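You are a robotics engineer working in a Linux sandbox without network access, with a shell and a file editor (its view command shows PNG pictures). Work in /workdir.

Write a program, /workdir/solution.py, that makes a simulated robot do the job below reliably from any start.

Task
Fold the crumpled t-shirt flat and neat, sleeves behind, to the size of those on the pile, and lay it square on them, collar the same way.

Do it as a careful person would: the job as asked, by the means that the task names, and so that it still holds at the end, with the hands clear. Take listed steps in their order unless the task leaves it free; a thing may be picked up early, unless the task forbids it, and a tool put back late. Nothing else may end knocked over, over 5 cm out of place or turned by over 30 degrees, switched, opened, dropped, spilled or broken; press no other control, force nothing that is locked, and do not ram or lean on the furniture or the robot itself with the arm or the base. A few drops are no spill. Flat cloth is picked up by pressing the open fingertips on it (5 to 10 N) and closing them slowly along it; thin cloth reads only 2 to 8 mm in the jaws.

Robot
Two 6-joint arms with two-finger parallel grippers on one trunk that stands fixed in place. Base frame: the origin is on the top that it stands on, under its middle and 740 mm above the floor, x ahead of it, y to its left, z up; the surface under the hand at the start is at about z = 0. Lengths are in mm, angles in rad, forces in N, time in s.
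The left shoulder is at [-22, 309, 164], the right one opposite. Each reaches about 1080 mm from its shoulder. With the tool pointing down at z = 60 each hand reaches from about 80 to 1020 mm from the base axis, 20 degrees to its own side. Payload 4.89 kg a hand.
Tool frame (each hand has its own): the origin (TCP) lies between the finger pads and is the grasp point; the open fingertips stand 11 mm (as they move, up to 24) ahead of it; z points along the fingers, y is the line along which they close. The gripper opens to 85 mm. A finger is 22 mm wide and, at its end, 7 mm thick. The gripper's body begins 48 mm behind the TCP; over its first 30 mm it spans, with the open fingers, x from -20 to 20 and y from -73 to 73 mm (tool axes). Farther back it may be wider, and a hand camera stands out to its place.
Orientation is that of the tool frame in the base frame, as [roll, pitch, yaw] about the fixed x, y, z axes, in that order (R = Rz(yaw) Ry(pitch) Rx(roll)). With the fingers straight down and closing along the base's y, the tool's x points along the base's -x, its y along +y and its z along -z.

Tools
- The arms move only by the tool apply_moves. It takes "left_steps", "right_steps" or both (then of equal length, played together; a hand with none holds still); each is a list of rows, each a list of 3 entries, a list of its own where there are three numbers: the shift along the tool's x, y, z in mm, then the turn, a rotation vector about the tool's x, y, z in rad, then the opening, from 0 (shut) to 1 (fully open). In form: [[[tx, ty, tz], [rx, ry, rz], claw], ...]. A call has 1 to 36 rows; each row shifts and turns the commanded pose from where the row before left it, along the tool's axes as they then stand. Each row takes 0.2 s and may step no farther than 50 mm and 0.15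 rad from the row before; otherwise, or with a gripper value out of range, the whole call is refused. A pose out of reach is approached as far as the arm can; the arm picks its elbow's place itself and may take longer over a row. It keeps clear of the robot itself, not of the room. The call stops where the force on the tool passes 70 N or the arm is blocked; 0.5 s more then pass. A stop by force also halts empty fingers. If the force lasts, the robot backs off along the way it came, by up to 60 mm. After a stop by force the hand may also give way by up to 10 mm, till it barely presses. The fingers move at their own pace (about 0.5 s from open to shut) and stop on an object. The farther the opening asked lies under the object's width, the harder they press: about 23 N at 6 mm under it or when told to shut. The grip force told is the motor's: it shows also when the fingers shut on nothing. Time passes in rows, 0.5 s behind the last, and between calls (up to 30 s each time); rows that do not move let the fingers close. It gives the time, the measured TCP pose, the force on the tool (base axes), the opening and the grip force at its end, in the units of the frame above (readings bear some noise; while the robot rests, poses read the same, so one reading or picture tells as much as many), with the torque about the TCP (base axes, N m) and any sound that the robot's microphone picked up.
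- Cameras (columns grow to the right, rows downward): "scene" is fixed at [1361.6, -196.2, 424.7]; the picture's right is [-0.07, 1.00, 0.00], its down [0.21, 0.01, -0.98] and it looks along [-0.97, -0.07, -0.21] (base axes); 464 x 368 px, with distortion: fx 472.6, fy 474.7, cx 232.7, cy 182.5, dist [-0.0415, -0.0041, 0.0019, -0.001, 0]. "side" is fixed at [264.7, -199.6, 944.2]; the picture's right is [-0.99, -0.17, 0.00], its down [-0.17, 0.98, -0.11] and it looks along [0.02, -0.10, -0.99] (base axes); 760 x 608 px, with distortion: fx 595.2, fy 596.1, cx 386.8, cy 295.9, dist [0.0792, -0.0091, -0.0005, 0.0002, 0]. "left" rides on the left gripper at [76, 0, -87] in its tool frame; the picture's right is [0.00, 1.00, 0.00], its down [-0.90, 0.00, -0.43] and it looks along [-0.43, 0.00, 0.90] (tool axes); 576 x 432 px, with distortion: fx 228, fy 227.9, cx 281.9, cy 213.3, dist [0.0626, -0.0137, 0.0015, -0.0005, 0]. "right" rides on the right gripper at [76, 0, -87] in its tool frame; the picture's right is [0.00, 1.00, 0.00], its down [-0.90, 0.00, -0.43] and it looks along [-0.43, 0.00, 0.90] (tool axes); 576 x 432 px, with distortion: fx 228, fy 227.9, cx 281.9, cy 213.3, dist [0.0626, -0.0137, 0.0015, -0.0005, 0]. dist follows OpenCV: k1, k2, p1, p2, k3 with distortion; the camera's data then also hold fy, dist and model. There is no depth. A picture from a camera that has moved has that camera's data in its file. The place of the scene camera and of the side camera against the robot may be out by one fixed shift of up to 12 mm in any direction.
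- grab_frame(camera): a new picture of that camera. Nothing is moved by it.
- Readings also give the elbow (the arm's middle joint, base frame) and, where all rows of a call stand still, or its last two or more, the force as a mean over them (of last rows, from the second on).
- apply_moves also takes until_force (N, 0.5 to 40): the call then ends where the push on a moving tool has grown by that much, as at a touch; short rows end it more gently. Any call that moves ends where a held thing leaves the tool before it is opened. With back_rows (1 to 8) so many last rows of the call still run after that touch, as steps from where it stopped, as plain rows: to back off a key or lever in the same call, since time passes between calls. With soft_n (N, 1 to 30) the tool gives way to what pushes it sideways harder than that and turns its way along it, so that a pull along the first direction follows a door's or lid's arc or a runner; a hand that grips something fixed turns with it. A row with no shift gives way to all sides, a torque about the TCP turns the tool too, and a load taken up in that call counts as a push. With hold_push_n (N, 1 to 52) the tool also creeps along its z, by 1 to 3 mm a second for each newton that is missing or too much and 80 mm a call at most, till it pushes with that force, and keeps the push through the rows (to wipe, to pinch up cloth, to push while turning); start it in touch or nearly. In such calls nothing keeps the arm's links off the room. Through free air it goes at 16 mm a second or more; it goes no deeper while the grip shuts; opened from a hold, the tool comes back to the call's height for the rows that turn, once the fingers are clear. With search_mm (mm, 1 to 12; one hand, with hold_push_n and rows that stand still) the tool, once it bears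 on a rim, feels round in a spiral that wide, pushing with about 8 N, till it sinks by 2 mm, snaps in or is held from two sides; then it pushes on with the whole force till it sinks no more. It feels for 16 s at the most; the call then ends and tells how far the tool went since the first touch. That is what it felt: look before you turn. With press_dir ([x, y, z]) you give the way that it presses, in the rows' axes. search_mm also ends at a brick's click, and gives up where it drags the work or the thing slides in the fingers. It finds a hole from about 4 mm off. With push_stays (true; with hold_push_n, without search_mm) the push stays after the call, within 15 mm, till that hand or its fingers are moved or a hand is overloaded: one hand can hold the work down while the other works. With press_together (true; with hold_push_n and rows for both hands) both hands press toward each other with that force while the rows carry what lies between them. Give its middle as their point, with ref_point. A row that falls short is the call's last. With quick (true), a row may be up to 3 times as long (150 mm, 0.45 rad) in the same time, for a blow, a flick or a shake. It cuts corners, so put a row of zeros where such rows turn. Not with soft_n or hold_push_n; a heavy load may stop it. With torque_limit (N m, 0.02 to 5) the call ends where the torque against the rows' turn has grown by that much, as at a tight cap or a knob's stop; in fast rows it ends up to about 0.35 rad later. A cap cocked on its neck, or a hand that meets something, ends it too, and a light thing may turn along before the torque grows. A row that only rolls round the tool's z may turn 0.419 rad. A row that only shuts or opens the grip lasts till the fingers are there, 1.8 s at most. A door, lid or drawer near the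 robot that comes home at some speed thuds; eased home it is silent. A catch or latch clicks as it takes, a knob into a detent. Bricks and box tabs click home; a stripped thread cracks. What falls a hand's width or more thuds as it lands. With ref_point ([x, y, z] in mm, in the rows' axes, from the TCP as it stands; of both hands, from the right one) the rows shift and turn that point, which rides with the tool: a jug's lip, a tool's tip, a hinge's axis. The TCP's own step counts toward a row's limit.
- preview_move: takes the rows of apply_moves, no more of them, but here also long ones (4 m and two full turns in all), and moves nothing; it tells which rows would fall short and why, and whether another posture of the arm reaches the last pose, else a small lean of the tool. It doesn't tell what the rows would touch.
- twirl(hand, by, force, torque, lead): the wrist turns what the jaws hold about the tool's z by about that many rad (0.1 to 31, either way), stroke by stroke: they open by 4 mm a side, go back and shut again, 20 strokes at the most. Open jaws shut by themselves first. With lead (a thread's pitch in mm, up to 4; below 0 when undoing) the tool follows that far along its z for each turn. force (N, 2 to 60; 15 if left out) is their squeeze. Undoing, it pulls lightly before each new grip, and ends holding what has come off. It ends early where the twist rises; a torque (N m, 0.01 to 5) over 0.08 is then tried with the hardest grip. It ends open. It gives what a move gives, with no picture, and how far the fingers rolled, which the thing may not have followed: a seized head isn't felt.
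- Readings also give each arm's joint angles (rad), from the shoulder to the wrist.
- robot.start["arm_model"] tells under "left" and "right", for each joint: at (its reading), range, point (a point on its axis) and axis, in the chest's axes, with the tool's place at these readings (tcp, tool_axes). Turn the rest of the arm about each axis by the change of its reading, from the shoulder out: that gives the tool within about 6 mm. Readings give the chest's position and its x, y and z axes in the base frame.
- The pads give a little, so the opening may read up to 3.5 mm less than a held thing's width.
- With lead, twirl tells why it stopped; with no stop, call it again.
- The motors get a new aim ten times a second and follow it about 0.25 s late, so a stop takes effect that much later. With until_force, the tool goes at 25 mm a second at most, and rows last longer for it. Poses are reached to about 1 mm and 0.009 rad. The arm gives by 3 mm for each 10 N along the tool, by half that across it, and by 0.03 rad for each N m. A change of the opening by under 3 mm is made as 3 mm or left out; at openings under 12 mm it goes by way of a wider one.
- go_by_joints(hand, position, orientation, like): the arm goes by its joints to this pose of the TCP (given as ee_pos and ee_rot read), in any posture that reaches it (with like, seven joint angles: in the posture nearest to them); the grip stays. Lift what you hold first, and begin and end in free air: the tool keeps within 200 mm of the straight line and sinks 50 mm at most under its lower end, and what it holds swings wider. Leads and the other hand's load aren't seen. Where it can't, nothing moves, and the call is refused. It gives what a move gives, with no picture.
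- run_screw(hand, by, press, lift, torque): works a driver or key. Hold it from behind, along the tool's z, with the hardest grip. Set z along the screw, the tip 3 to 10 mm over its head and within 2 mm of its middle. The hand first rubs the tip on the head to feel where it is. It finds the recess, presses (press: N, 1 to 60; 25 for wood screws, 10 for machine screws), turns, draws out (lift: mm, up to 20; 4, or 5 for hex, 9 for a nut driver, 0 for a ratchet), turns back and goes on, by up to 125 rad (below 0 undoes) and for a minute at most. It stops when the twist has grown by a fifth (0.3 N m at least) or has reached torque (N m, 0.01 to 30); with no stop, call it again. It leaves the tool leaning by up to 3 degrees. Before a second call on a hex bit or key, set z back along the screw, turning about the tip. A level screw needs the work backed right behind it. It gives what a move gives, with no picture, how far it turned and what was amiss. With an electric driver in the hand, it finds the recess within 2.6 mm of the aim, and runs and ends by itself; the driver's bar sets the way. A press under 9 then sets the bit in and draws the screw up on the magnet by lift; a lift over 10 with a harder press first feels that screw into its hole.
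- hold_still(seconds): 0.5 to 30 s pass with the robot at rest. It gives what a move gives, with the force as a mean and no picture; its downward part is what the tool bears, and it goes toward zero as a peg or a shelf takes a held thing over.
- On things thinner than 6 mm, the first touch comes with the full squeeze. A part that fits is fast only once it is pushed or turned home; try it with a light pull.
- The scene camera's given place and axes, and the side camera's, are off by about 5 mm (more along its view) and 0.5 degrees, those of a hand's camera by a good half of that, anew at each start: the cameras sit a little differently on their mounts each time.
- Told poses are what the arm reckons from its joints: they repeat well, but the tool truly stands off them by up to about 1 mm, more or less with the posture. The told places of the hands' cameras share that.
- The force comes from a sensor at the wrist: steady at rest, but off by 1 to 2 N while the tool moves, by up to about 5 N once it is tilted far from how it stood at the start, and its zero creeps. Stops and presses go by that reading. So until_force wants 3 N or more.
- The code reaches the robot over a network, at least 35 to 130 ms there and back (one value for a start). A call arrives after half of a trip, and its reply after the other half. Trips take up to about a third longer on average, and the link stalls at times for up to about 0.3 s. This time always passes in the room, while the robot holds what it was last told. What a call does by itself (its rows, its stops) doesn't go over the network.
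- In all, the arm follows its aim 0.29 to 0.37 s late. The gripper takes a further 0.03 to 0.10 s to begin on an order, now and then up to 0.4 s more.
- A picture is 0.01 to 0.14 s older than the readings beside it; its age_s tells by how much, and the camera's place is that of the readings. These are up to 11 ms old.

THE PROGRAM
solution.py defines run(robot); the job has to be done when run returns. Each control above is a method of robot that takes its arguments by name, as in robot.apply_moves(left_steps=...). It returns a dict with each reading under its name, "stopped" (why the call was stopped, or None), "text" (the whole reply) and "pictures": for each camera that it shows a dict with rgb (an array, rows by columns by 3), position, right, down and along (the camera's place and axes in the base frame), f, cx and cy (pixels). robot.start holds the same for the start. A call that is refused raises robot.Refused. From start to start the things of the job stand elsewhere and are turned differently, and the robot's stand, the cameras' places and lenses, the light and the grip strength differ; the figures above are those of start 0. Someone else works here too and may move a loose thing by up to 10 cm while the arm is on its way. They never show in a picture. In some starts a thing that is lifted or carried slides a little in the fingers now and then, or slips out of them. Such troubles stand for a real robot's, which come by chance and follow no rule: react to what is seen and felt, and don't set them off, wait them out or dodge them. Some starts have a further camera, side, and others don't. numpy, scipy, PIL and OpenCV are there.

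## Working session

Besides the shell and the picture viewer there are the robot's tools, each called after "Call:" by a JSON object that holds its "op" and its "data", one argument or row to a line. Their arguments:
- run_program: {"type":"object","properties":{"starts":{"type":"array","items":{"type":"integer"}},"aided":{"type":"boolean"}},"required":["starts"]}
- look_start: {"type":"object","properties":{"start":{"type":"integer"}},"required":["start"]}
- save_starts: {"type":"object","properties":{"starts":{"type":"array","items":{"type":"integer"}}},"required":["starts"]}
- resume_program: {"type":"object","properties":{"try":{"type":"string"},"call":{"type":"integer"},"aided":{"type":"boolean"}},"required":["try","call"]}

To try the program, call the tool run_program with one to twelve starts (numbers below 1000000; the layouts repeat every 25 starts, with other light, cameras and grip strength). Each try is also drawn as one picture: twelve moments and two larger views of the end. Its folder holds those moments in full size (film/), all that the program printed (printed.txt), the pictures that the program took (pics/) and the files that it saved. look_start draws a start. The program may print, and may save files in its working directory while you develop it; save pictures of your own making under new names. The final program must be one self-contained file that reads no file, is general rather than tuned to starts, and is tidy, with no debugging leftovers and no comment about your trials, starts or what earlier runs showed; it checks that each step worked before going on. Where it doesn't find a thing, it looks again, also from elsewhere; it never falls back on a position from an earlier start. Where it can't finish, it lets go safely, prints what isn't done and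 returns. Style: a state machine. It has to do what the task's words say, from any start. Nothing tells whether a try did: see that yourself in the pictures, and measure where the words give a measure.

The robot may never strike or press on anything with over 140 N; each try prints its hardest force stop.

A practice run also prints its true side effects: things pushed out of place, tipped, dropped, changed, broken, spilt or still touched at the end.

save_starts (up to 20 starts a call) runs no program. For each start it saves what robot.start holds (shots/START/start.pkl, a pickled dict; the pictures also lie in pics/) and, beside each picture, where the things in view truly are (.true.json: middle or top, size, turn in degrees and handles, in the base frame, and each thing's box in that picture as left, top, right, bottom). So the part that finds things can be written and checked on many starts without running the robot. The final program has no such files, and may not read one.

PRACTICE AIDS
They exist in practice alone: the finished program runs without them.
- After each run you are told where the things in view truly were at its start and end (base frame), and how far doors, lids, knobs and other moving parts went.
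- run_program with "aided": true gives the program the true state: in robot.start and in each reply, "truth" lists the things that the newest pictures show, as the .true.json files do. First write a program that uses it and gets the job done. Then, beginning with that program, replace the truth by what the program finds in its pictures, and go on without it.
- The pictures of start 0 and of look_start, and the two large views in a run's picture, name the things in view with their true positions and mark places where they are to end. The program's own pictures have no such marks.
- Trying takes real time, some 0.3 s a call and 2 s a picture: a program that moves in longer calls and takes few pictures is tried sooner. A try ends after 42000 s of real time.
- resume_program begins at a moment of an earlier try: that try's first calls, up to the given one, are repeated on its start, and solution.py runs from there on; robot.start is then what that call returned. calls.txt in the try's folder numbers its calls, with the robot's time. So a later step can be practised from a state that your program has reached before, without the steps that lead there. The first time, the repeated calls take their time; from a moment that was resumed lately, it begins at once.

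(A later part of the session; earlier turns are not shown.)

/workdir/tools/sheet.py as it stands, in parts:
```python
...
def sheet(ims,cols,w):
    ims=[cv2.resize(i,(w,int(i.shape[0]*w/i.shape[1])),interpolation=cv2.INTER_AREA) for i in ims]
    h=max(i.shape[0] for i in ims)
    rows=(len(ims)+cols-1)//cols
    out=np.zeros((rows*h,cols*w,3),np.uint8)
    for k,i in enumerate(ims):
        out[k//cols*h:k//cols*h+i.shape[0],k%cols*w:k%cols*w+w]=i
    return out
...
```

View /workdir/view/all_scene.png

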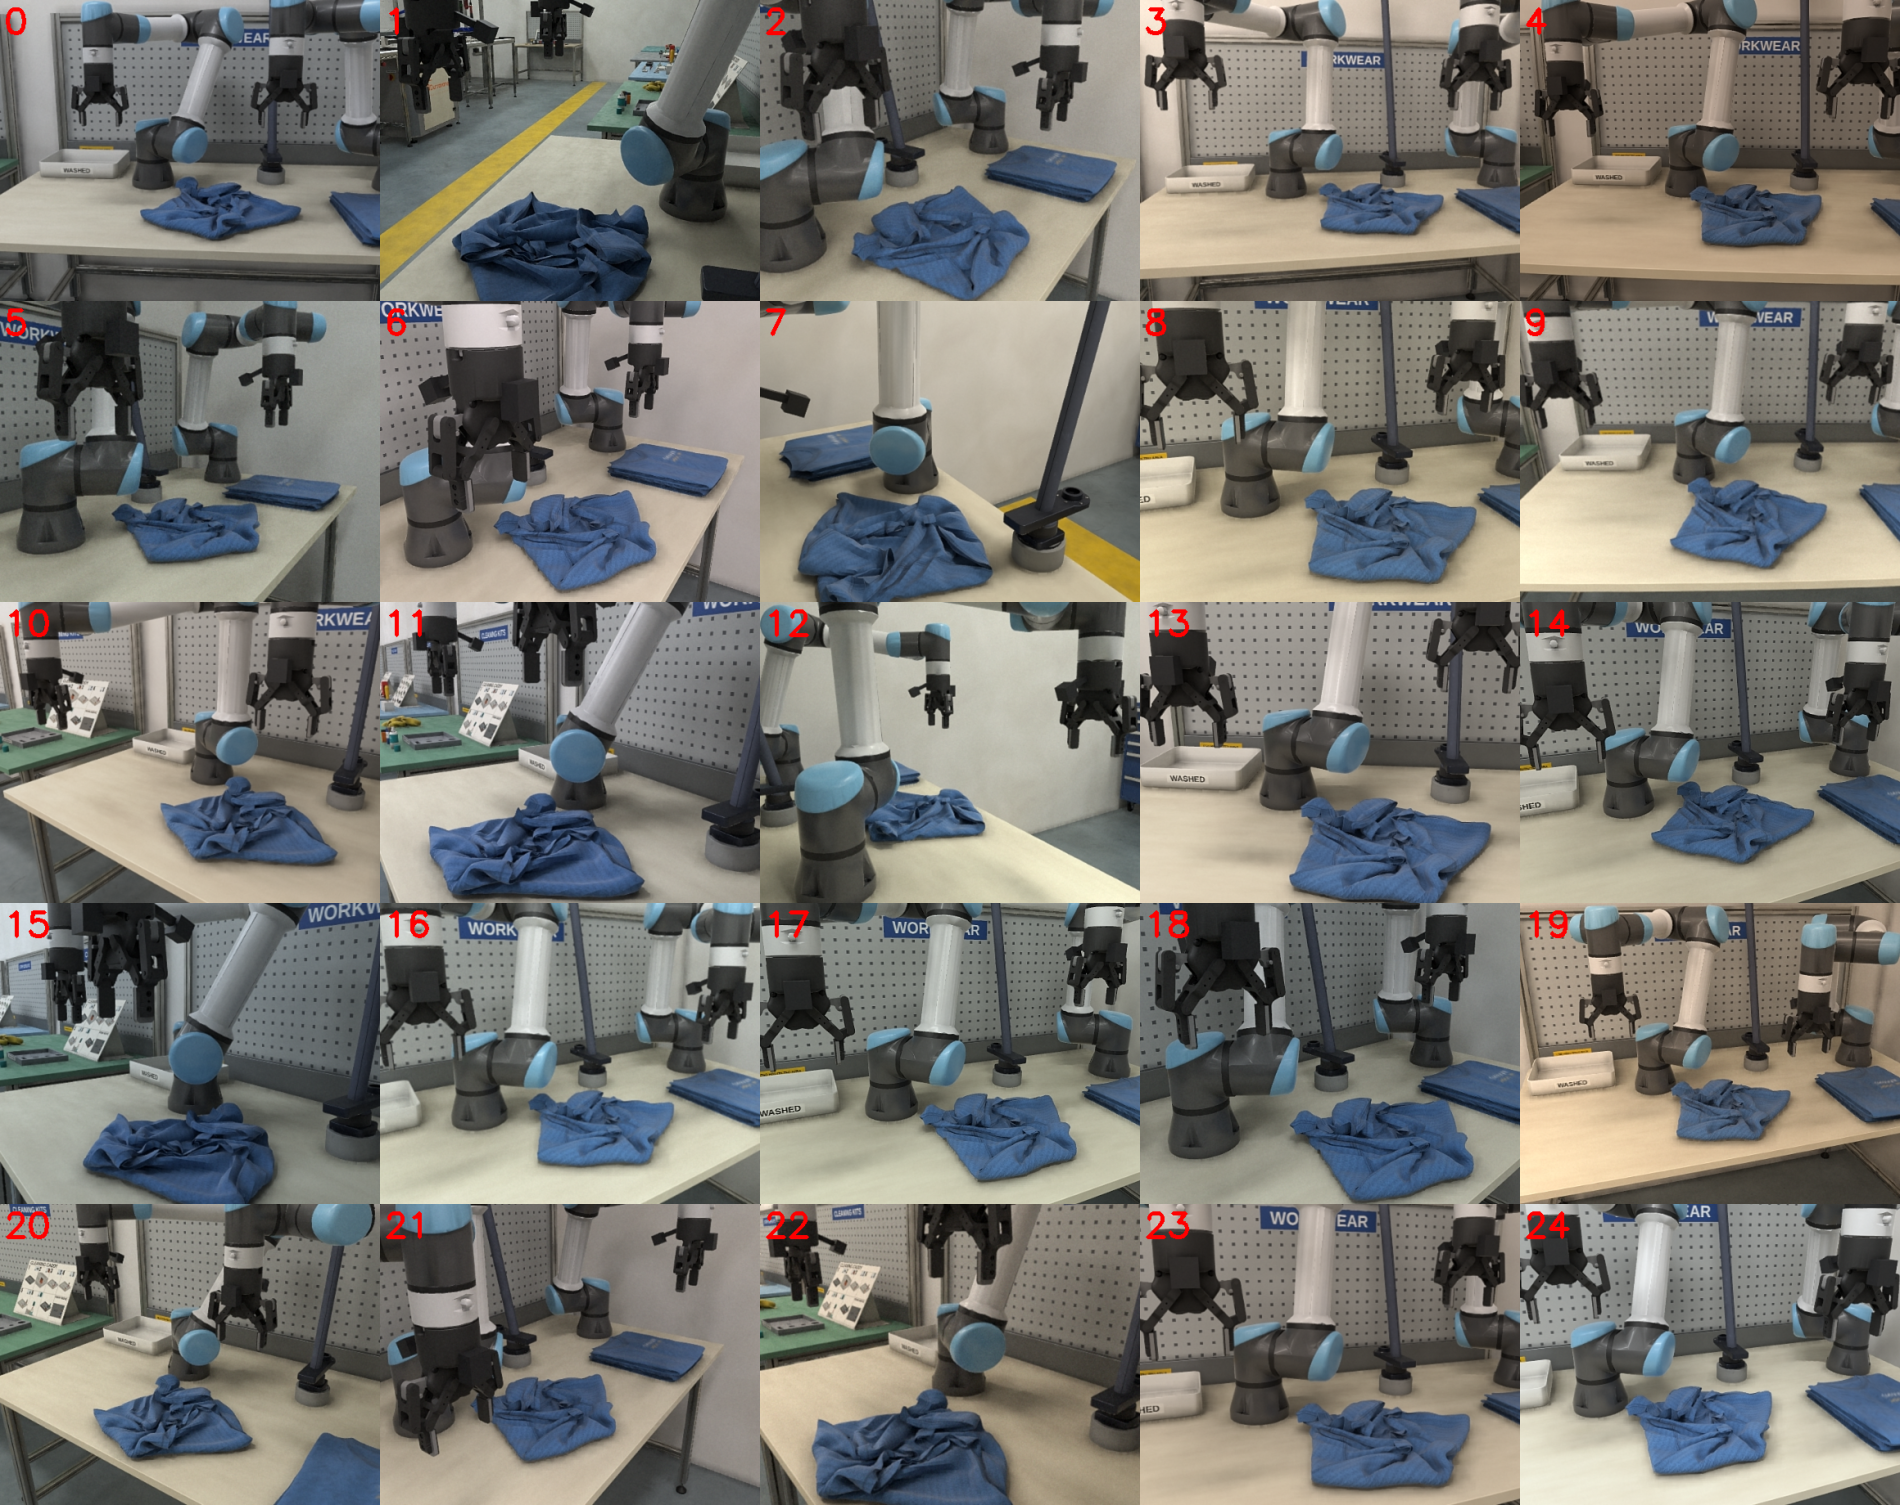

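View /workdir/view/all_side.png

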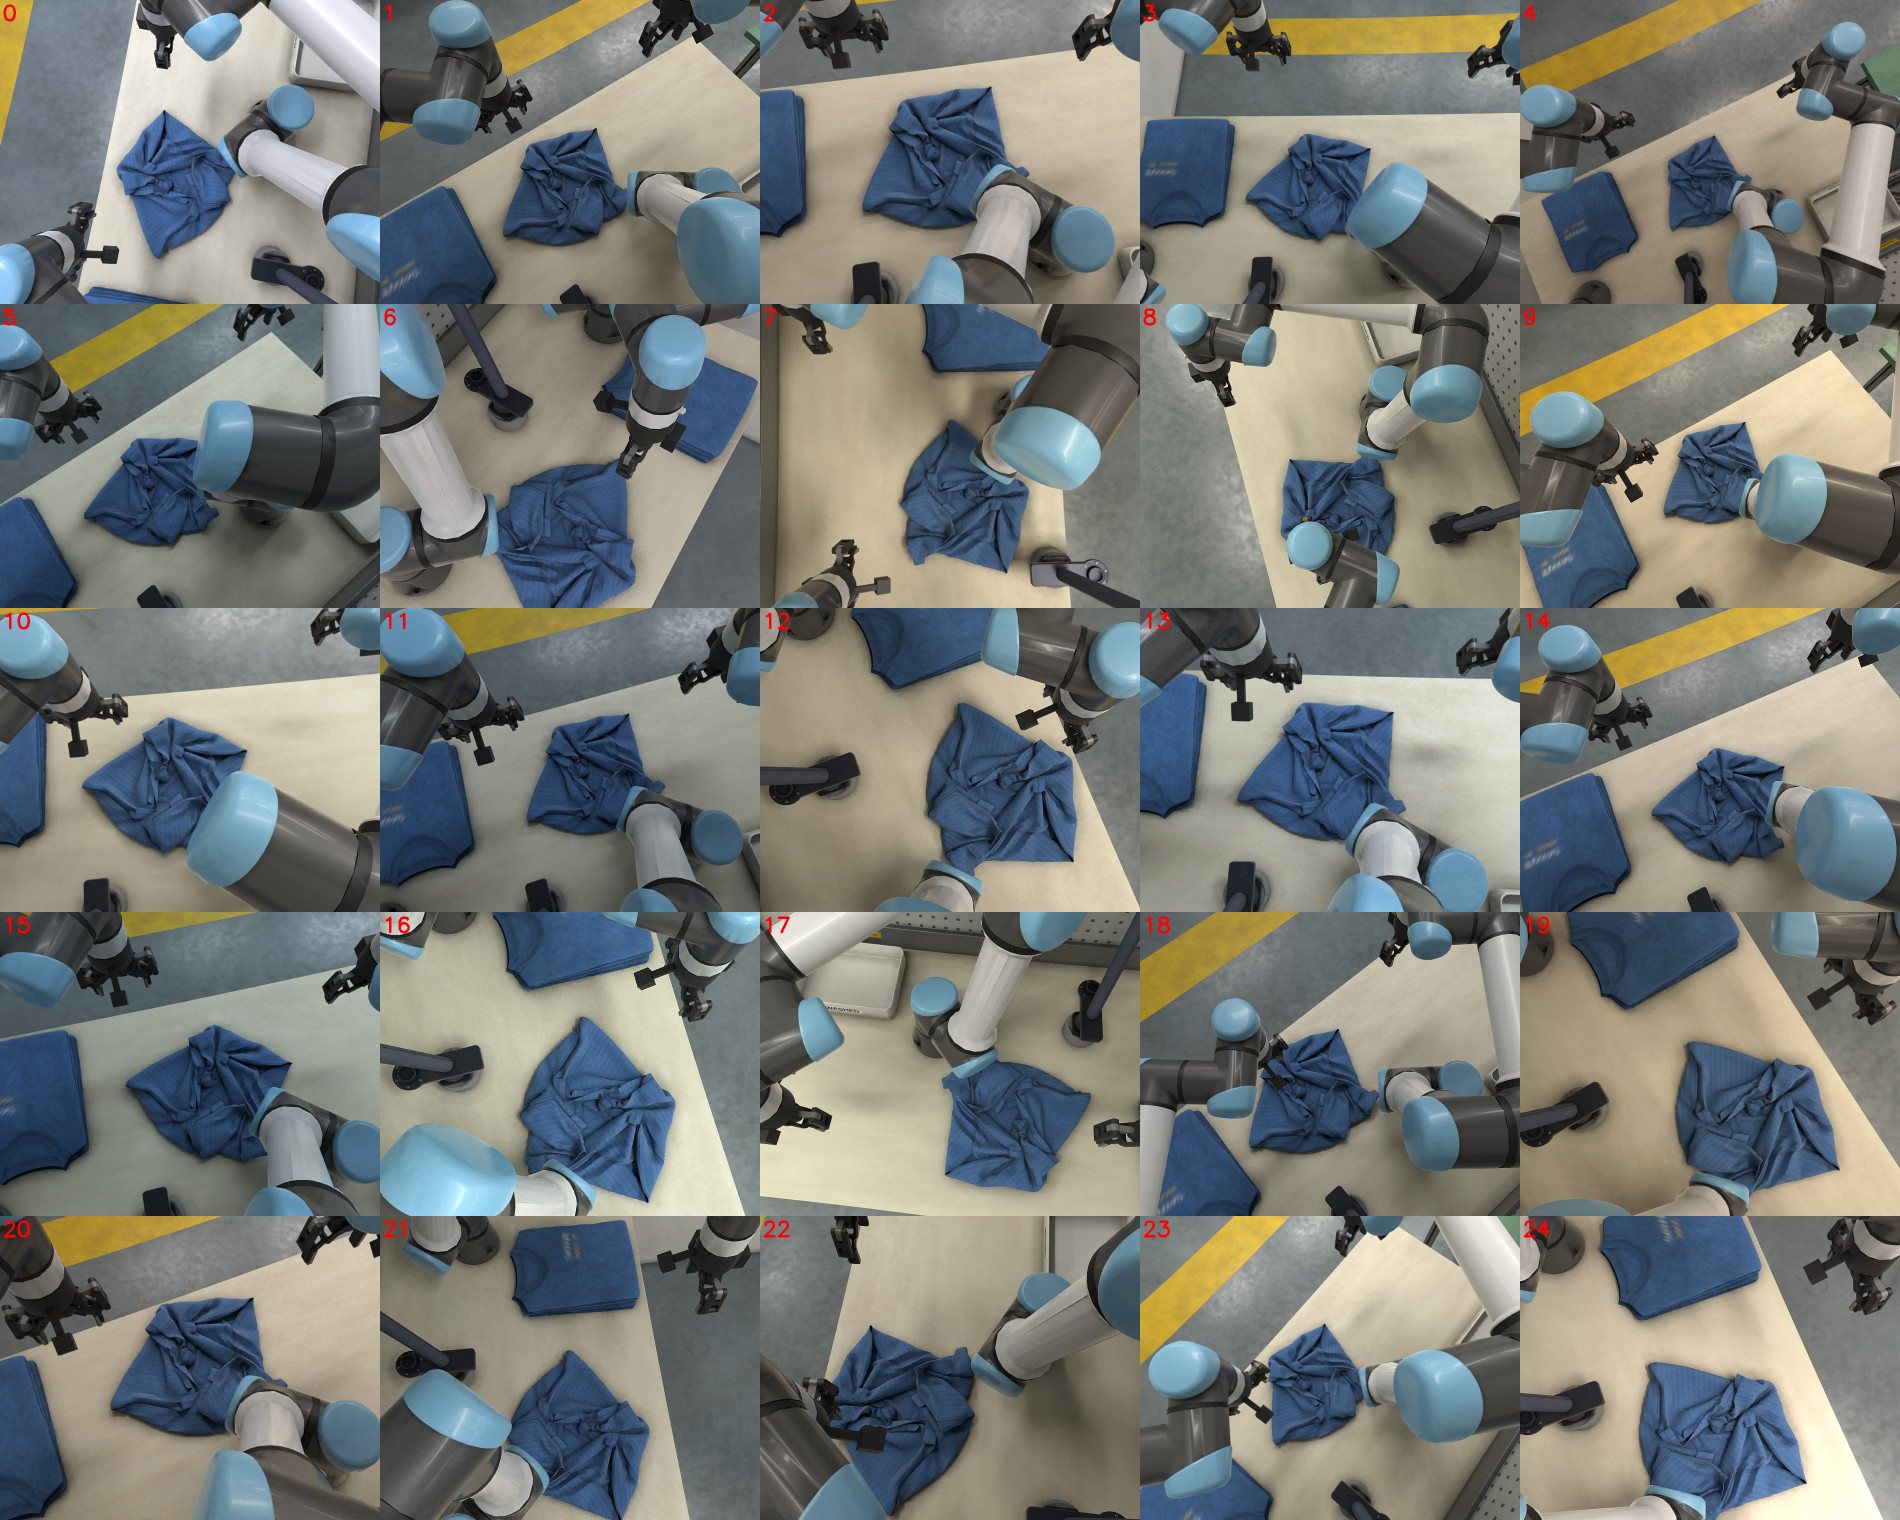

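```bash
cd /workdir; cat > tools/geo.py <<'E'
import pickle,json,cv2,numpy as np
def project(p,P):
    d=P-np.asarray(p['position'])
    z=d@np.asarray(p['along']); 
    zz=np.where(z>1,z,1)
    x=d@np.asarray(p['right'])/zz; y=d@np.asarray(p['down'])/zz
    k1,k2,p1,p2,k3=p['dist']; r2=x*x+y*y
    g=1+k1*r2+k2*r2*r2+k3*r2**3
    u=x*g+2*p1*x*y+p2*(r2+2*x*x); v=y*g+p1*(r2+2*y*y)+2*p2*x*y
    ok=(z>1)&(r2<3.2)
    return u*p['f']+p['cx'],v*p['fy']+p['cy'],ok
def ortho(p,x0=-400,x1=900,y0=-1100,y1=800,s=2.0,z=0):
    # rows: x decreasing downward ; cols: y decreasing rightwards (seen from above, robot at the bottom)
    xs=np.arange(x1,x0,-s); ys=np.arange(y1,y0,-s)
    X,Y=np.meshgrid(xs,ys,indexing='ij')
    u,v,ok=project(p,np.dstack([X,Y,np.full_like(X,z)]))
    u[~ok]=-10
    return cv2.remap(p['rgb'],u.astype('f4'),v.astype('f4'),cv2.INTER_LINEAR)
def grid(im,x1=900,y1=800,s=2.0,step=100):
    im=im.copy()
    for x in range(-1000,1500,step):
        r=int((x1-x)/s); cv2.line(im,(0,r),(12,r),(255,255,0),1); cv2.putText(im,str(x),(14,r+4),0,0.4,(255,255,0),1)
        for y in range(-1500,1500,step):
            c=int((y1-y)/s); cv2.circle(im,(c,r),1,(255,0,0),-1)
    for y in range(-1500,1500,step):
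        c=int((y1-y)/s); cv2.putText(im,str(y),(c-14,12),0,0.4,(255,255,0),1)
    return im
E
python3 - <<'E'
import sys; sys.path.insert(0,'/workdir/tools')
from geo import *; from sheet import sheet
ims=[]
for s in [4,7,9,8]:
    d=pickle.load(open(f'/workdir/shots/{s}/start.pkl','rb'))
    o=None
    for c in ['side','scene','left','right']:
        a=ortho(d['pictures'][c])
        if o is None:o=a
        else:
            m=o.sum(2)==0; o[m]=a[m]
    ims.append(grid(o)[:,:,::-1])
cv2.imwrite('/workdir/view/o.png',sheet(ims,2,950))
for s in range(25):
    d=pickle.load(open(f'/workdir/shots/{s}/start.pkl','rb'))
    t=[t for t in json.load(open(f'/workdir/shots/{s}/pics/000_side.true.json'))['things'] if t['name'].startswith('blue work')][0]
    c=np.array(t['centre']); n=np.array(t['neck'])-c
    oc=np.array(t['own_corners'])
    print(s,c,round(np.degrees(np.arctan2(n[1],n[0]))),round(np.linalg.norm(n[:2])),(oc-c).round().tolist(),t['top_z'])
E
```

```text
0 [ 309. -197.   16.] -134 134 [[49.0, 15.0, 20.0], [-43.0, 95.0, 22.0], [-59.0, 1.0, 19.0], [77.0, -27.0, 27.0]] 62.0
1 [ 304. -154.   16.] -125 134 [[45.0, 23.0, 20.0], [-59.0, 87.0, 22.0], [-59.0, -8.0, 19.0], [80.0, -13.0, 27.0]] 62.0
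2 [ 289. -202.   16.] -105 133 [[35.0, 37.0, 20.0], [-85.0, 62.0, 22.0], [-53.0, -28.0, 19.0], [80.0, 15.0, 27.0]] 62.0
3 [ 281. -151.   16.] -120 133 [[43.0, 26.0, 20.0], [-65.0, 83.0, 22.0], [-58.0, -13.0, 19.0], [81.0, -7.0, 27.0]] 62.0
4 [ 270. -202.   16.] -102 134 [[33.0, 38.0, 20.0], [-87.0, 58.0, 22.0], [-52.0, -30.0, 19.0], [79.0, 18.0, 27.0]] 62.0
5 [ 284. -181.   16.] -145 134 [[50.0, 6.0, 20.0], [-25.0, 103.0, 22.0], [-59.0, 13.0, 19.0], [70.0, -40.0, 27.0]] 62.0
6 [ 298. -200.   16.] -134 134 [[48.0, 15.0, 20.0], [-45.0, 95.0, 22.0], [-60.0, 1.0, 19.0], [76.0, -26.0, 27.0]] 62.0
7 [ 241. -172.   16.] 56 134 [[-44.0, -23.0, 20.0], [61.0, -86.0, 22.0], [60.0, 9.0, 19.0], [-80.0, 12.0, 27.0]] 62.0
8 [ 286. -156.   16.] -128 134 [[46.0, 20.0, 20.0], [-54.0, 90.0, 22.0], [-60.0, -5.0, 19.0], [79.0, -18.0, 27.0]] 62.0
9 [ 326. -277.   16.] -123 134 [[44.0, 24.0, 20.0], [-62.0, 85.0, 22.0], [-59.0, -10.0, 19.0], [80.0, -11.0, 27.0]] 62.0
10 [ 274. -186.   16.] -135 134 [[49.0, 14.0, 20.0], [-42.0, 96.0, 22.0], [-60.0, 2.0, 19.0], [76.0, -27.0, 27.0]] 62.0
11 [ 296. -235.   16.] -111 133 [[39.0, 33.0, 20.0], [-78.0, 72.0, 22.0], [-56.0, -21.0, 19.0], [81.0, 6.0, 27.0]] 62.0
12 [ 338. -174.   16.] -128 134 [[46.0, 20.0, 20.0], [-54.0, 90.0, 22.0], [-60.0, -5.0, 19.0], [79.0, -18.0, 27.0]] 62.0
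13 [ 284. -185.   16.] -111 134 [[38.0, 34.0, 20.0], [-79.0, 71.0, 22.0], [-56.0, -22.0, 19.0], [80.0, 7.0, 27.0]] 62.0
14 [ 244. -181.   16.] -147 134 [[50.0, 4.0, 20.0], [-21.0, 104.0, 22.0], [-58.0, 16.0, 19.0], [69.0, -43.0, 27.0]] 62.0
15 [ 261. -191.   16.] -147 133 [[50.0, 4.0, 20.0], [-21.0, 103.0, 22.0], [-58.0, 16.0, 19.0], [69.0, -43.0, 27.0]] 62.0
16 [ 275. -183.   16.] -138 134 [[49.0, 12.0, 20.0], [-38.0, 98.0, 22.0], [-60.0, 5.0, 19.0], [75.0, -31.0, 27.0]] 62.0
17 [ 286. -202.   16.] -107 134 [[36.0, 36.0, 20.0], [-83.0, 65.0, 22.0], [-54.0, -26.0, 19.0], [80.0, 12.0, 27.0]] 62.0
18 [ 322. -139.   16.] -127 134 [[46.0, 20.0, 20.0], [-55.0, 90.0, 22.0], [-60.0, -6.0, 19.0], [79.0, -17.0, 27.0]] 62.0
19 [ 305. -229.   16.] -123 134 [[44.0, 24.0, 20.0], [-61.0, 85.0, 22.0], [-59.0, -10.0, 19.0], [80.0, -11.0, 27.0]] 62.0
20 [ 340. -270.   16.] -124 134 [[45.0, 23.0, 20.0], [-59.0, 87.0, 22.0], [-59.0, -9.0, 19.0], [80.0, -13.0, 27.0]] 62.0
21 [ 293. -207.   16.] -132 134 [[48.0, 17.0, 20.0], [-47.0, 94.0, 22.0], [-60.0, -1.0, 19.0], [78.0, -23.0, 27.0]] 62.0
22 [ 346. -225.   16.] -126 133 [[46.0, 22.0, 20.0], [-56.0, 90.0, 22.0], [-59.0, -6.0, 19.0], [80.0, -15.0, 27.0]] 62.0
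23 [ 314. -205.   16.] -124 134 [[44.0, 23.0, 20.0], [-60.0, 87.0, 22.0], [-60.0, -9.0, 19.0], [79.0, -12.0, 27.0]] 62.0
24 [ 260. -186.   16.] -110 133 [[38.0, 34.0, 20.0], [-79.0, 70.0, 22.0], [-56.0, -23.0, 19.0], [80.0, 8.0, 27.0]] 62.0
```

View /workdir/view/o.png

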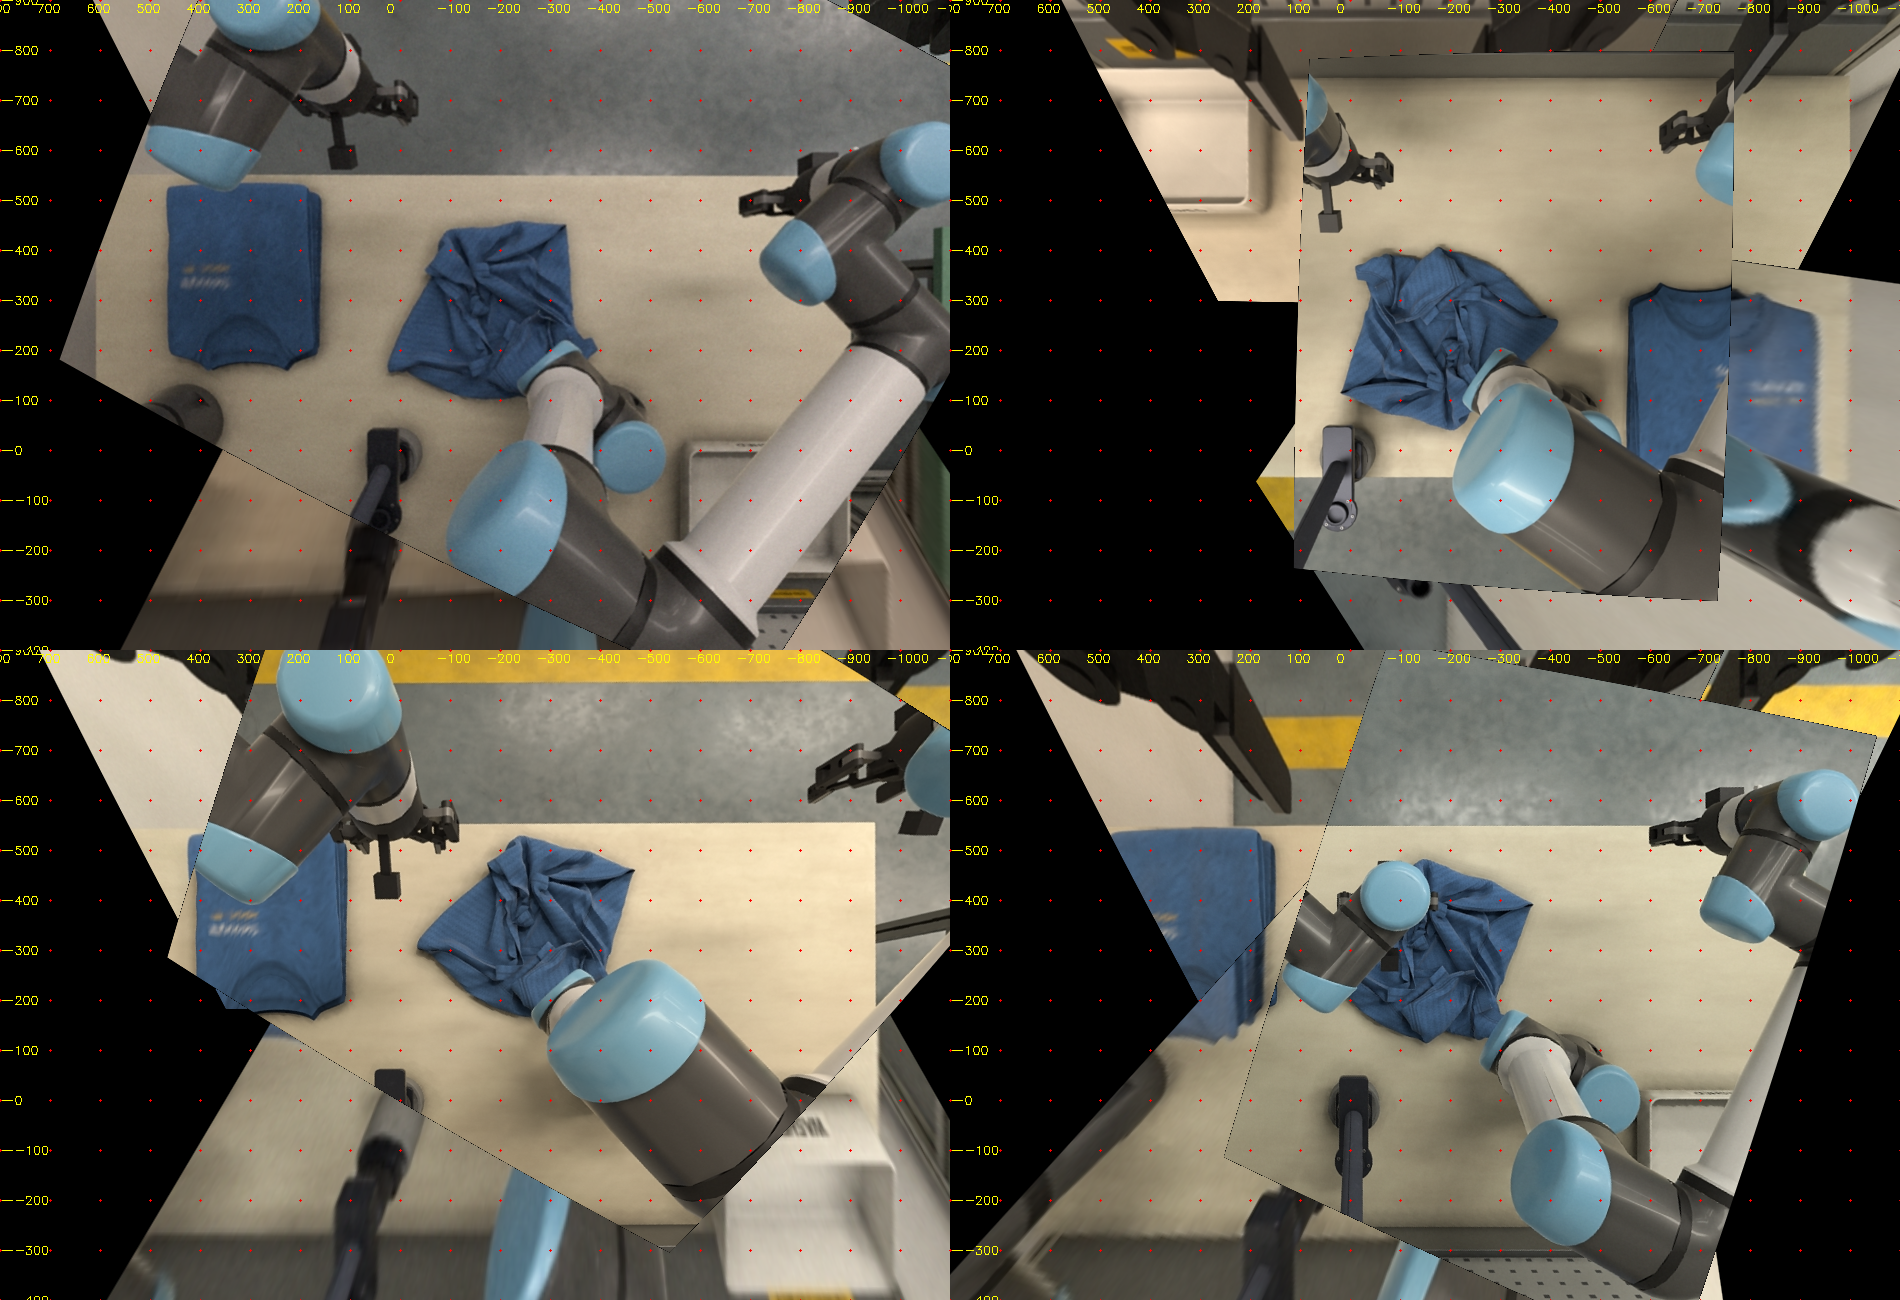

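```bash
cd /workdir; mkdir -p src; cat > src/base0.py <<'E'
import math, time, pickle
import numpy as np, cv2
from scipy.spatial.transform import Rotation as Rot
SIDES=('left','right')
def down(yaw=0.0,pitch=0.0,roll=0.0):
    return (Rot.from_euler('z',yaw)*Rot.from_euler('y',-pitch)*Rot.from_euler('x',roll)).as_matrix()@np.diag([-1.,1,-1])
class Bot:
    def __init__(s,robot):
        s.r=robot; s.last=dict(robot.start); s.n=0; s.t0=time.time()
        s.grip={h:(1.0 if s.last[h+'_width']>80 else 0.0 if s.last[h+'_width']<12 else s.last[h+'_width']/85) for h in SIDES}
    def pos(s,h): return np.array(s.last[h+'_ee_pos'],float)
    def rot(s,h): return Rot.from_euler('xyz',s.last[h+'_ee_rot']).as_matrix()
    def take(s,rep,tag=''):
        s.last.update(rep)
        print(f"[{time.time()-s.t0:6.1f}] t={rep.get('time')} {tag} stop={rep.get('stopped')}",*[f"{h[0]}:{s.last[h+'_ee_pos']} w={s.last[h+'_width']} F={s.last[h+'_contact_force']}" for h in SIDES], list(rep.get('pictures',{}) or {}))
        return rep
    def go(s,speed=45,turn=0.13,tag='',**kw):
        goals={h:kw.pop(h) for h in SIDES if h in kw}
        K=max(len(g) for g in goals.values())
        cur={h:(s.pos(h),s.rot(h)) for h in goals}
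        rows={h:[] for h in goals}
        for k in range(K):
            tg={}
            n=1
            for h,g in goals.items():
                w=g[min(k,len(g)-1)]
                p=cur[h][0] if w[0] is None else np.array(w[0],float); R=cur[h][1] if len(w)<2 or w[1] is None else w[1]
                if len(w)>2 and w[2] is not None: s.grip[h]=w[2]
                rv=Rot.from_matrix(cur[h][1].T@R).as_rotvec()
                n=max(n,math.ceil(np.linalg.norm(p-cur[h][0])/speed),math.ceil(np.linalg.norm(rv)/turn))
                tg[h]=(p,R,rv)
            for h,(p,R,rv) in tg.items():
                d=(p-cur[h][0])/n; Rk=cur[h][1]
                for i in range(n):
                    rows[h].append([(Rk.T@d).tolist(),(rv/n).tolist(),float(s.grip[h])])
                    Rk=Rk@Rot.from_rotvec(rv/n).as_matrix()
                cur[h]=(p,R)
        N=len(next(iter(rows.values())))
        for i in range(0,N,36):
            rep=s.take(s.r.apply_moves(**{h+'_steps':r[i:i+36] for h,r in rows.items()},**kw),tag+f' rows={min(36,N-i)}')
            if rep['stopped']: break
        return rep
    def raw(s,tag='',**kw):
        for h in SIDES:
            if h+'_steps' in kw: s.grip[h]=kw[h+'_steps'][-1][2]
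        return s.take(s.r.apply_moves(**kw),tag)
    def pic(s,cam,name=None):
        rep=s.r.grab_frame(camera=cam)
        p=rep['pictures'][cam]
        p=dict(p); p['truth']=rep.get('truth')
        s.n+=1
        pickle.dump(p,open(f'p{s.n:02d}_{name or ""}_{cam}.pkl','wb'))
        print(f"[{time.time()-s.t0:6.1f}] pic {s.n} {cam} {name}",[ (t.get('own_corners'),t.get('neck'),t.get('lies_open')) for t in (rep.get('truth') or []) if 'neck' in t] )
        return p
    def pinch(s,h,xy,R,opening=0.6,force=7,zfrom=70,n=8):
        s.go(**{h:[([xy[0],xy[1],zfrom],R,opening)]},tag='over')
        s.go(**{h:[([xy[0],xy[1],0],R,opening)]},speed=10,until_force=4,tag='touch')
        rows=[[[0,0,0],[0,0,0],opening*(1-(i+1)/n)] for i in range(n)]+[[[0,0,0],[0,0,0],0]]*2
        return s.raw(**{h+'_steps':rows},hold_push_n=force,tag='pinch')
E
cat > src/e1.py <<'E'
def run(robot):
    b=Bot(robot)
    print([a for a in dir(robot) if not a.startswith('__')])
    print(robot.start.get('truth'))
    rep=b.go(left=[([400,0,600],down(0),1)],right=[([400,-600,500],down(0),1)])
    print(rep['text'],rep.keys())
    b.pic('left','high')
    b.go(left=[([400,300,300],down(0),1)],right=[([330,-200,200],down(0),1)])
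    b.pic('left','pile'); b.pic('right','low')
    rep=b.pinch('right',(358,-182),down(0))
    print(rep['text'])
    b.pic('right','pinched')
    b.go(right=[([358,-182,300],)])
    b.pic('right','lift'); b.pic('scene','lift')
    b.go(right=[([420,-250,620],)])
    b.pic('scene','lift')
E
cat src/base0.py src/e1.py > solution.py
```

```text
(no output)
```

Call:
{"op": "run_program", "data": {
  "starts": [0],
  "aided": true
}}

```text
start 0: the program ran to its end; ended at 24 s after 14 calls; force stops 0; side effects: work tee is still touched; picture: runs/004_start0/film.png
truly, at the start (base frame, mm): blue work t-shirt middle [309.0, -197.0, 16.0], its own corners (two of the hem, then the upper outer ends) [[358.0, -182.0, 36.0], [266.0, -102.0, 38.0], [250.0, -196.0, 35.0], [386.0, -224.0, 43.0]], the middle of its top edge [216.0, -293.0, 35.0], 30% lying open; folded blue t-shirt middle [347.0, 294.0, 29.0], turned 91.0 degrees
truly, at the end (base frame, mm): blue work t-shirt middle [429.0, -233.0, 218.0], its own corners (two of the hem, then the upper outer ends) [[408.0, -251.0, 630.0], [375.0, -203.0, 225.0], [409.0, -106.0, 2.0], [323.0, -274.0, 108.0]], the middle of its top edge [382.0, -305.0, 5.0], 12% lying open; folded blue t-shirt middle [347.0, 294.0, 29.0], turned 91.0 degrees; folded blue t-shirt middle [329.0, 289.0, 9.0], turned 89.0 degrees
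24.0, 43.0]], [216.0, -293.0, 35.0], 0.3)]
[  21.2] pic 3 right low [([[358.0, -182.0, 36.0], [266.0, -102.0, 38.0], [250.0, -196.0, 35.0], [386.0, -224.0, 43.0]], [216.0, -293.0, 35.0], 0.3)]
[  24.6] t=7.2 over rows=3 stop=None l:[396.3, 300.3, 300.8] w=85.2 F=[0.0, 1.3, -0.9] r:[357.6, -181.9, 70.5] w=51.2 F=[0.2, -0.9, -0.1] []
[  94.8] t=9.8 touch rows=8 stop=stopped in row 6 (right hand): the force on the tool changed by as much as was asked; the commanded pose now lies on the row's line, as far along as the tool got l:[396.3, 300.3, 300.8] w=85.2 F=[-0.3, 1.3, -0.6] r:[358.7, -181.7, 29.6] w=51.2 F=[0.3, -0.8, 1.6] []
[ 439.5] t=19.6 pinch stop=None l:[396.3, 300.3, 300.8] w=85.2 F=[0.0, 1.3, -0.7] r:[359.0, -181.7, 29.2] w=8.1 F=[0.9, -0.6, 7.6] []
time: 19.6
left_ee_pos: [396.3, 300.3, 300.8]
left_ee_rot: [3.138, -0.003, -3.138]
left_contact_force: [0.0, 1.3, -0.7]
left_mean force: [-0.07, 1.27, -0.68]
left_moment: [-0.17, 0.0, 0.0]
left_width: 85.2
left_gripper_force: 0.1
left_joint angles: [-0.04, -0.384, 0.0, 1.993, 1.606, 1.574, -0.037]
left_elbow: [-99.0, 407.2, 558.0]
right_ee_pos: [359.0, -181.7, 29.2]
right_ee_rot: [-3.141, 0.002, 3.136]
right_contact_force: [0.9, -0.6, 7.6]
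right_mean force: [-0.14, -0.82, 7.01]
right_moment: [0.03, -0.03, 0.0]
right_width: 8.1
right_gripper_force: 11.0
right_joint angles: [0.316, 0.065, 0.0, 2.449, 2.513, 1.573, 0.319]
right_elbow: [84.0, -405.1, 587.9]
right joints allow a turn about the tool's z of: [2.618, -3.316]
chest position: [-0.1, -0.0, 163.9]
chest axes: [[1.0, 0.0, 0.0001], [0.0, 1.0, -0.0001], [-0.0001, 0.0001, 1.0]]
[ 444.3] pic 4 right pinched [([[348.0, -182.0, 40.0], [267.0, -102.0, 38.0], [249.0, -194.0, 34.0], [371.0, -204.0, 29.0]], [222.0, -289.0, 36.0], 0.29)]
[ 499.5] t=21.8  rows=7 stop=None l:[396.3, 300.2, 300.8] w=85.2 F=[0.0, 1.1, -0.7] r:[358.3, -182.8, 297.5] w=7.5 F=[-0.2, -1.2, -2.3] []
[ 502.0] pic 5 right lift [([[347.0, -183.0, 308.0], [282.0, -97.0, 57.0], [261.0, -190.0, 73.0], [383.0, -233.0, 116.0]], [276.0, -286.0, 41.0], 0.15)]
[ 504.8] pic 6 scene lift [([[347.0, -183.0, 308.0], [281.0, -98.0, 57.0], [261.0, -190.0, 73.0], [384.0, -233.0, 115.0]], [277.0, -286.0, 40.0], 0.15)]
[ 560.2] t=24.4  rows=8 stop=None l:[396.3, 300.2, 300.8] w=85.2 F=[0.0, 1.4, -0.8] r:[419.5, -249.9, 619.8] w=7.2 F=[-0.1, -0.2, -2.2] []
[ 563.1] pic 7 scene lift [([[408.0, -251.0, 630.0], [375.0, -205.0, 225.0], [409.0, -106.0, 2.0], [317.0, -278.0, 109.0]], [382.0, -305.0, 5.0], 0.12)]
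```

```bash
cd /workdir; which gcc cc g++ clang tcc rustc go as ld; python3 --version; ls -R runs/004_start0 | head -70; cat runs/004_start0/calls.txt; head -c 2500 runs/004_start0/printed.txt
```

```text
Python 3.13.15
runs/004_start0:
calls.txt
film
film.png
p01_high_left.pkl
p02_pile_left.pkl
p03_low_right.pkl
p04_pinched_right.pkl
p05_lift_right.pkl
p06_lift_scene.pkl
p07_lift_scene.pkl
pics
printed.txt
solution.py

runs/004_start0/film:
00_0s.png
01_0s.png
02_6s.png
03_6s.png
04_20s.png
05_20s.png
06_22s.png
07_22s.png
08_24s.png
09_24s.png
10_24s.png
11_24s.png

runs/004_start0/pics:
000_left.json
000_left.png
000_right.json
000_right.png
000_scene.json
000_scene.png
000_side.json
000_side.png
002_left.json
002_left.png
005_left.json
005_left.png
006_right.json
006_right.png
011_right.json
011_right.png
013_right.json
013_right.png
014_scene.json
014_scene.png
016_scene.json
016_scene.png
1 2.4 s apply_moves
2 2.5 s grab_frame
3 5.6 s apply_moves
4 5.7 s grab_frame
5 5.8 s grab_frame
6 7.2 s apply_moves
7 9.8 s apply_moves
8 19.6 s apply_moves
9 19.7 s grab_frame
10 21.8 s apply_moves
11 21.9 s grab_frame
12 22.0 s grab_frame
13 24.4 s apply_moves
14 24.4 s grab_frame
['Refused', '_answer', '_n', 'start']
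[{'name': 'blue work t-shirt', 'centre': [309.0, -197.0, 16.0], 'corners': [[504.0, -195.0, 24.0], [330.0, 41.0, 23.0], [157.0, -327.0, 41.0], [392.0, -402.0, 30.0]], 'top_z': 62.0, 'own_corners': [[358.0, -182.0, 36.0], [266.0, -102.0, 38.0], [250.0, -196.0, 35.0], [386.0, -224.0, 43.0]], 'lies_open': 0.3, 'neck': [216.0, -293.0, 35.0]}, {'name': 'folded blue t-shirt', 'centre': [347.0, 294.0, 29.0], 'size': [286.0, 372.0, 20.0], 'yaw': 91.0, 'tilt': 0, 'foot_top_z': [20.0, 39.0]}]
[   8.7] t=2.4  rows=8 stop=None l:[399.6, 0.2, 600.4] w=85.2 F=[-0.1, 1.0, -0.7] r:[399.7, -599.8, 500.2] w=85.2 F=[-0.2, -0.6, -0.7] []
time: 2.4
left_ee_pos: [399.6, 0.2, 600.4]
left_ee_rot: [-3.14, 0.004, 3.136]
left_contact_force: [-0.1, 1.0, -0.7]
left_moment: [-0.13, -0.01, -0.01]
left_width: 85.2
left_gripper_force: 0.0
left_joint angles: [0.641, 0.354, 0.0, 0.421, 0.78, 1.573, 0.635]
left_elbow: [173.8, 326.0, 563.0]
right_ee_pos: [399.7, -599.8, 500.2]
right_ee_rot: [3.142, 0.004, -3.14]
right_contact_force: [-0.2, -0.6, -0.7]
right_moment: [0.07, -0.04, -0.01]
right_width: 85.2
right_gripper_force: 0.0
right_joint angles: [-0.845, -0.229, 0.0, 1.368, 1.141, 1.569, -0.845]
right_elbow: [1.0, -342.9, 578.0]
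left joints allow a turn about the tool's z of: [3.665, -2.269]
right joints allow a turn about the tool's z of: [3.84, -2.094]
chest position: [-0.1, -0.0, 163.9]
chest axes: [[1.0, 0.0, 0.0], [0.0, 1.0, 0.0], [0.0, 0.0, 1.0]] dict_keys(['stopped', 'text', 'time', 'left_ee_pos', 'left_ee_rot', 'left_contact_force', 'left_moment', 'left_width', 'left_gripper_force', 'left_joint angles', 'left_elbow', 'right_ee_pos', 'right_ee_rot', 'right_contact_force', 'right_moment', 'right_width', 'right_gripper_force', 'right_joint angles', 'right_elbow', "left joints allow a turn about the tool's z of", "right joints allow a turn about the tool's z of", 'chest position', 'chest axes', 'truth', 'pictures'])
[  10.1] pic 1 left high [([[358.0, -182.0, 36.0], [266.0, -102.0, 38.0], [250.0, -196.0, 35.0], [386.0, -224.0, 43.0]], [216.0, -293.0, 35.0], 0.3)]
[  19.0] t=5.6  rows=12 stop=None l:[396.3, 300.1, 300.8] w=85.2 F=[0.1, 1.0, -0.7] r:[329.4, -199.8, 200.3] w=85.2 F=[0.3, -0.7, -0.1] []
[  20.2] pic 2 left pile [([[358.0, -182.0, 36.0], [266.0, -102.0, 38.0], [250.0, -196.0, 35.0], [386.0, -224.0, 43.0]], [216.0, -293.0, 35.0], 0.3)]
[  21.2] pic 3 right low [([[358.0, -182.0, 36.0], [266.0, -102.0, 38.0], [250.0, -196.0, 35.0], [386.0,which: no gcc in (/usr/local/sbin:/usr/local/bin:/usr/sbin:/usr/bin:/sbin:/bin)
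which: no cc in (/usr/local/sbin:/usr/local/bin:/usr/sbin:/usr/bin:/sbin:/bin)
which: no g++ in (/usr/local/sbin:/usr/local/bin:/usr/sbin:/usr/bin:/sbin:/bin)
which: no clang in (/usr/local/sbin:/usr/local/bin:/usr/sbin:/usr/bin:/sbin:/bin)
which: no tcc in (/usr/local/sbin:/usr/local/bin:/usr/sbin:/usr/bin:/sbin:/bin)
which: no rustc in (/usr/local/sbin:/usr/local/bin:/usr/sbin:/usr/bin:/sbin:/bin)
which: no go in (/usr/local/sbin:/usr/local/bin:/usr/sbin:/usr/bin:/sbin:/bin)
which: no as in (/usr/local/sbin:/usr/local/bin:/usr/sbin:/usr/bin:/sbin:/bin)
which: no ld in (/usr/local/sbin:/usr/local/bin:/usr/sbin:/usr/bin:/sbin:/bin)
```

View /workdir/runs/004_start0/film.png

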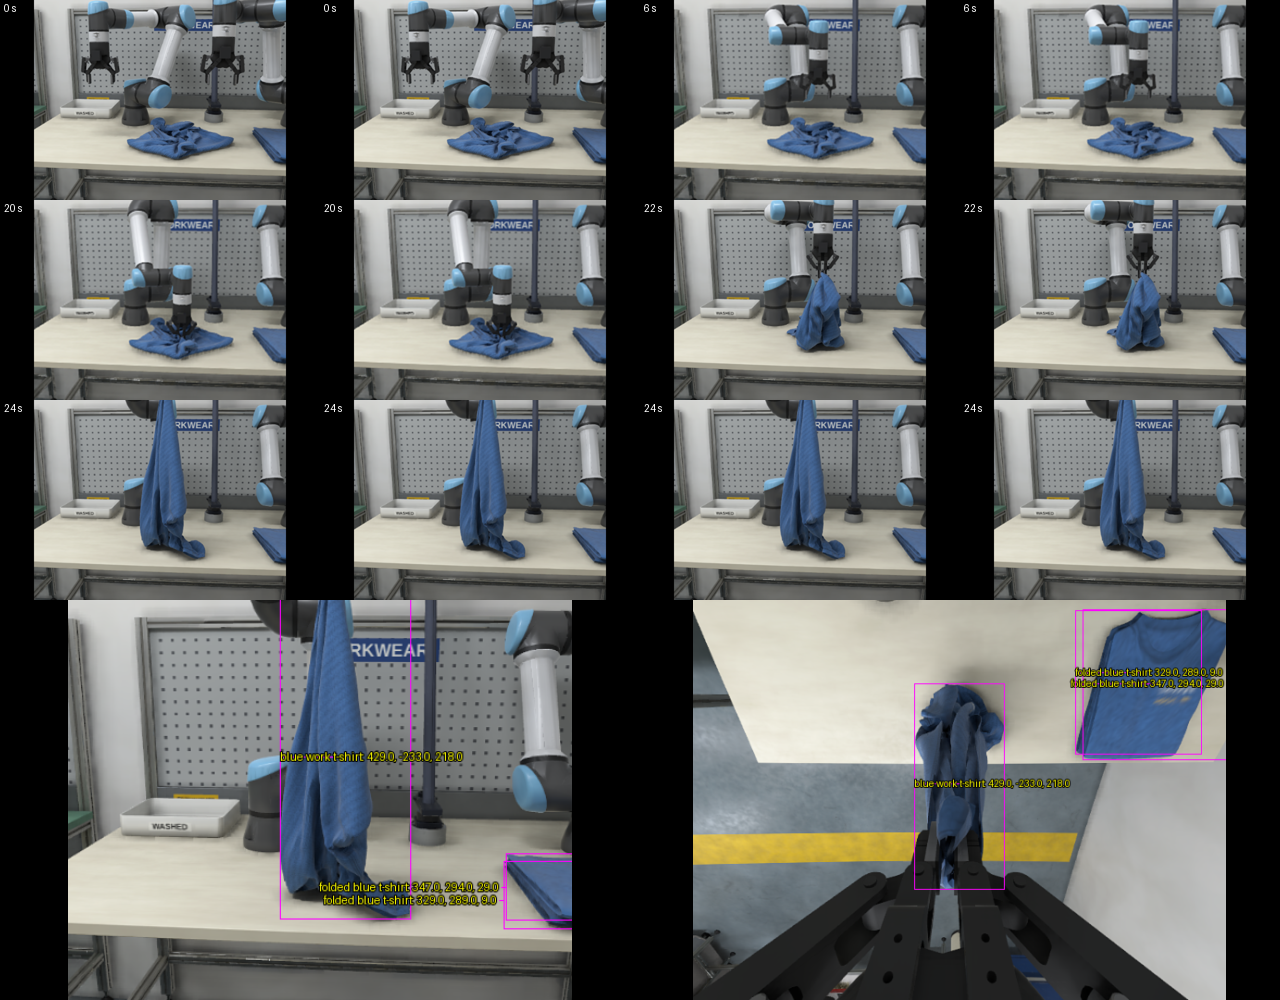

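```bash
cd /workdir; python3 - <<'E'
import sys; sys.path.insert(0,'/workdir/tools')
from geo import *; from sheet import sheet
ims=[cv2.imread(f'runs/004_start0/pics/{n}.png') for n in ['002_left','005_left','006_right','011_right']]
ims=[cv2.resize(i,None,fx=1.6,fy=1.6,interpolation=cv2.INTER_CUBIC) for i in ims]
cv2.imwrite('view/a.png',sheet(ims,2,920))
E
```

```text
(no output)
```

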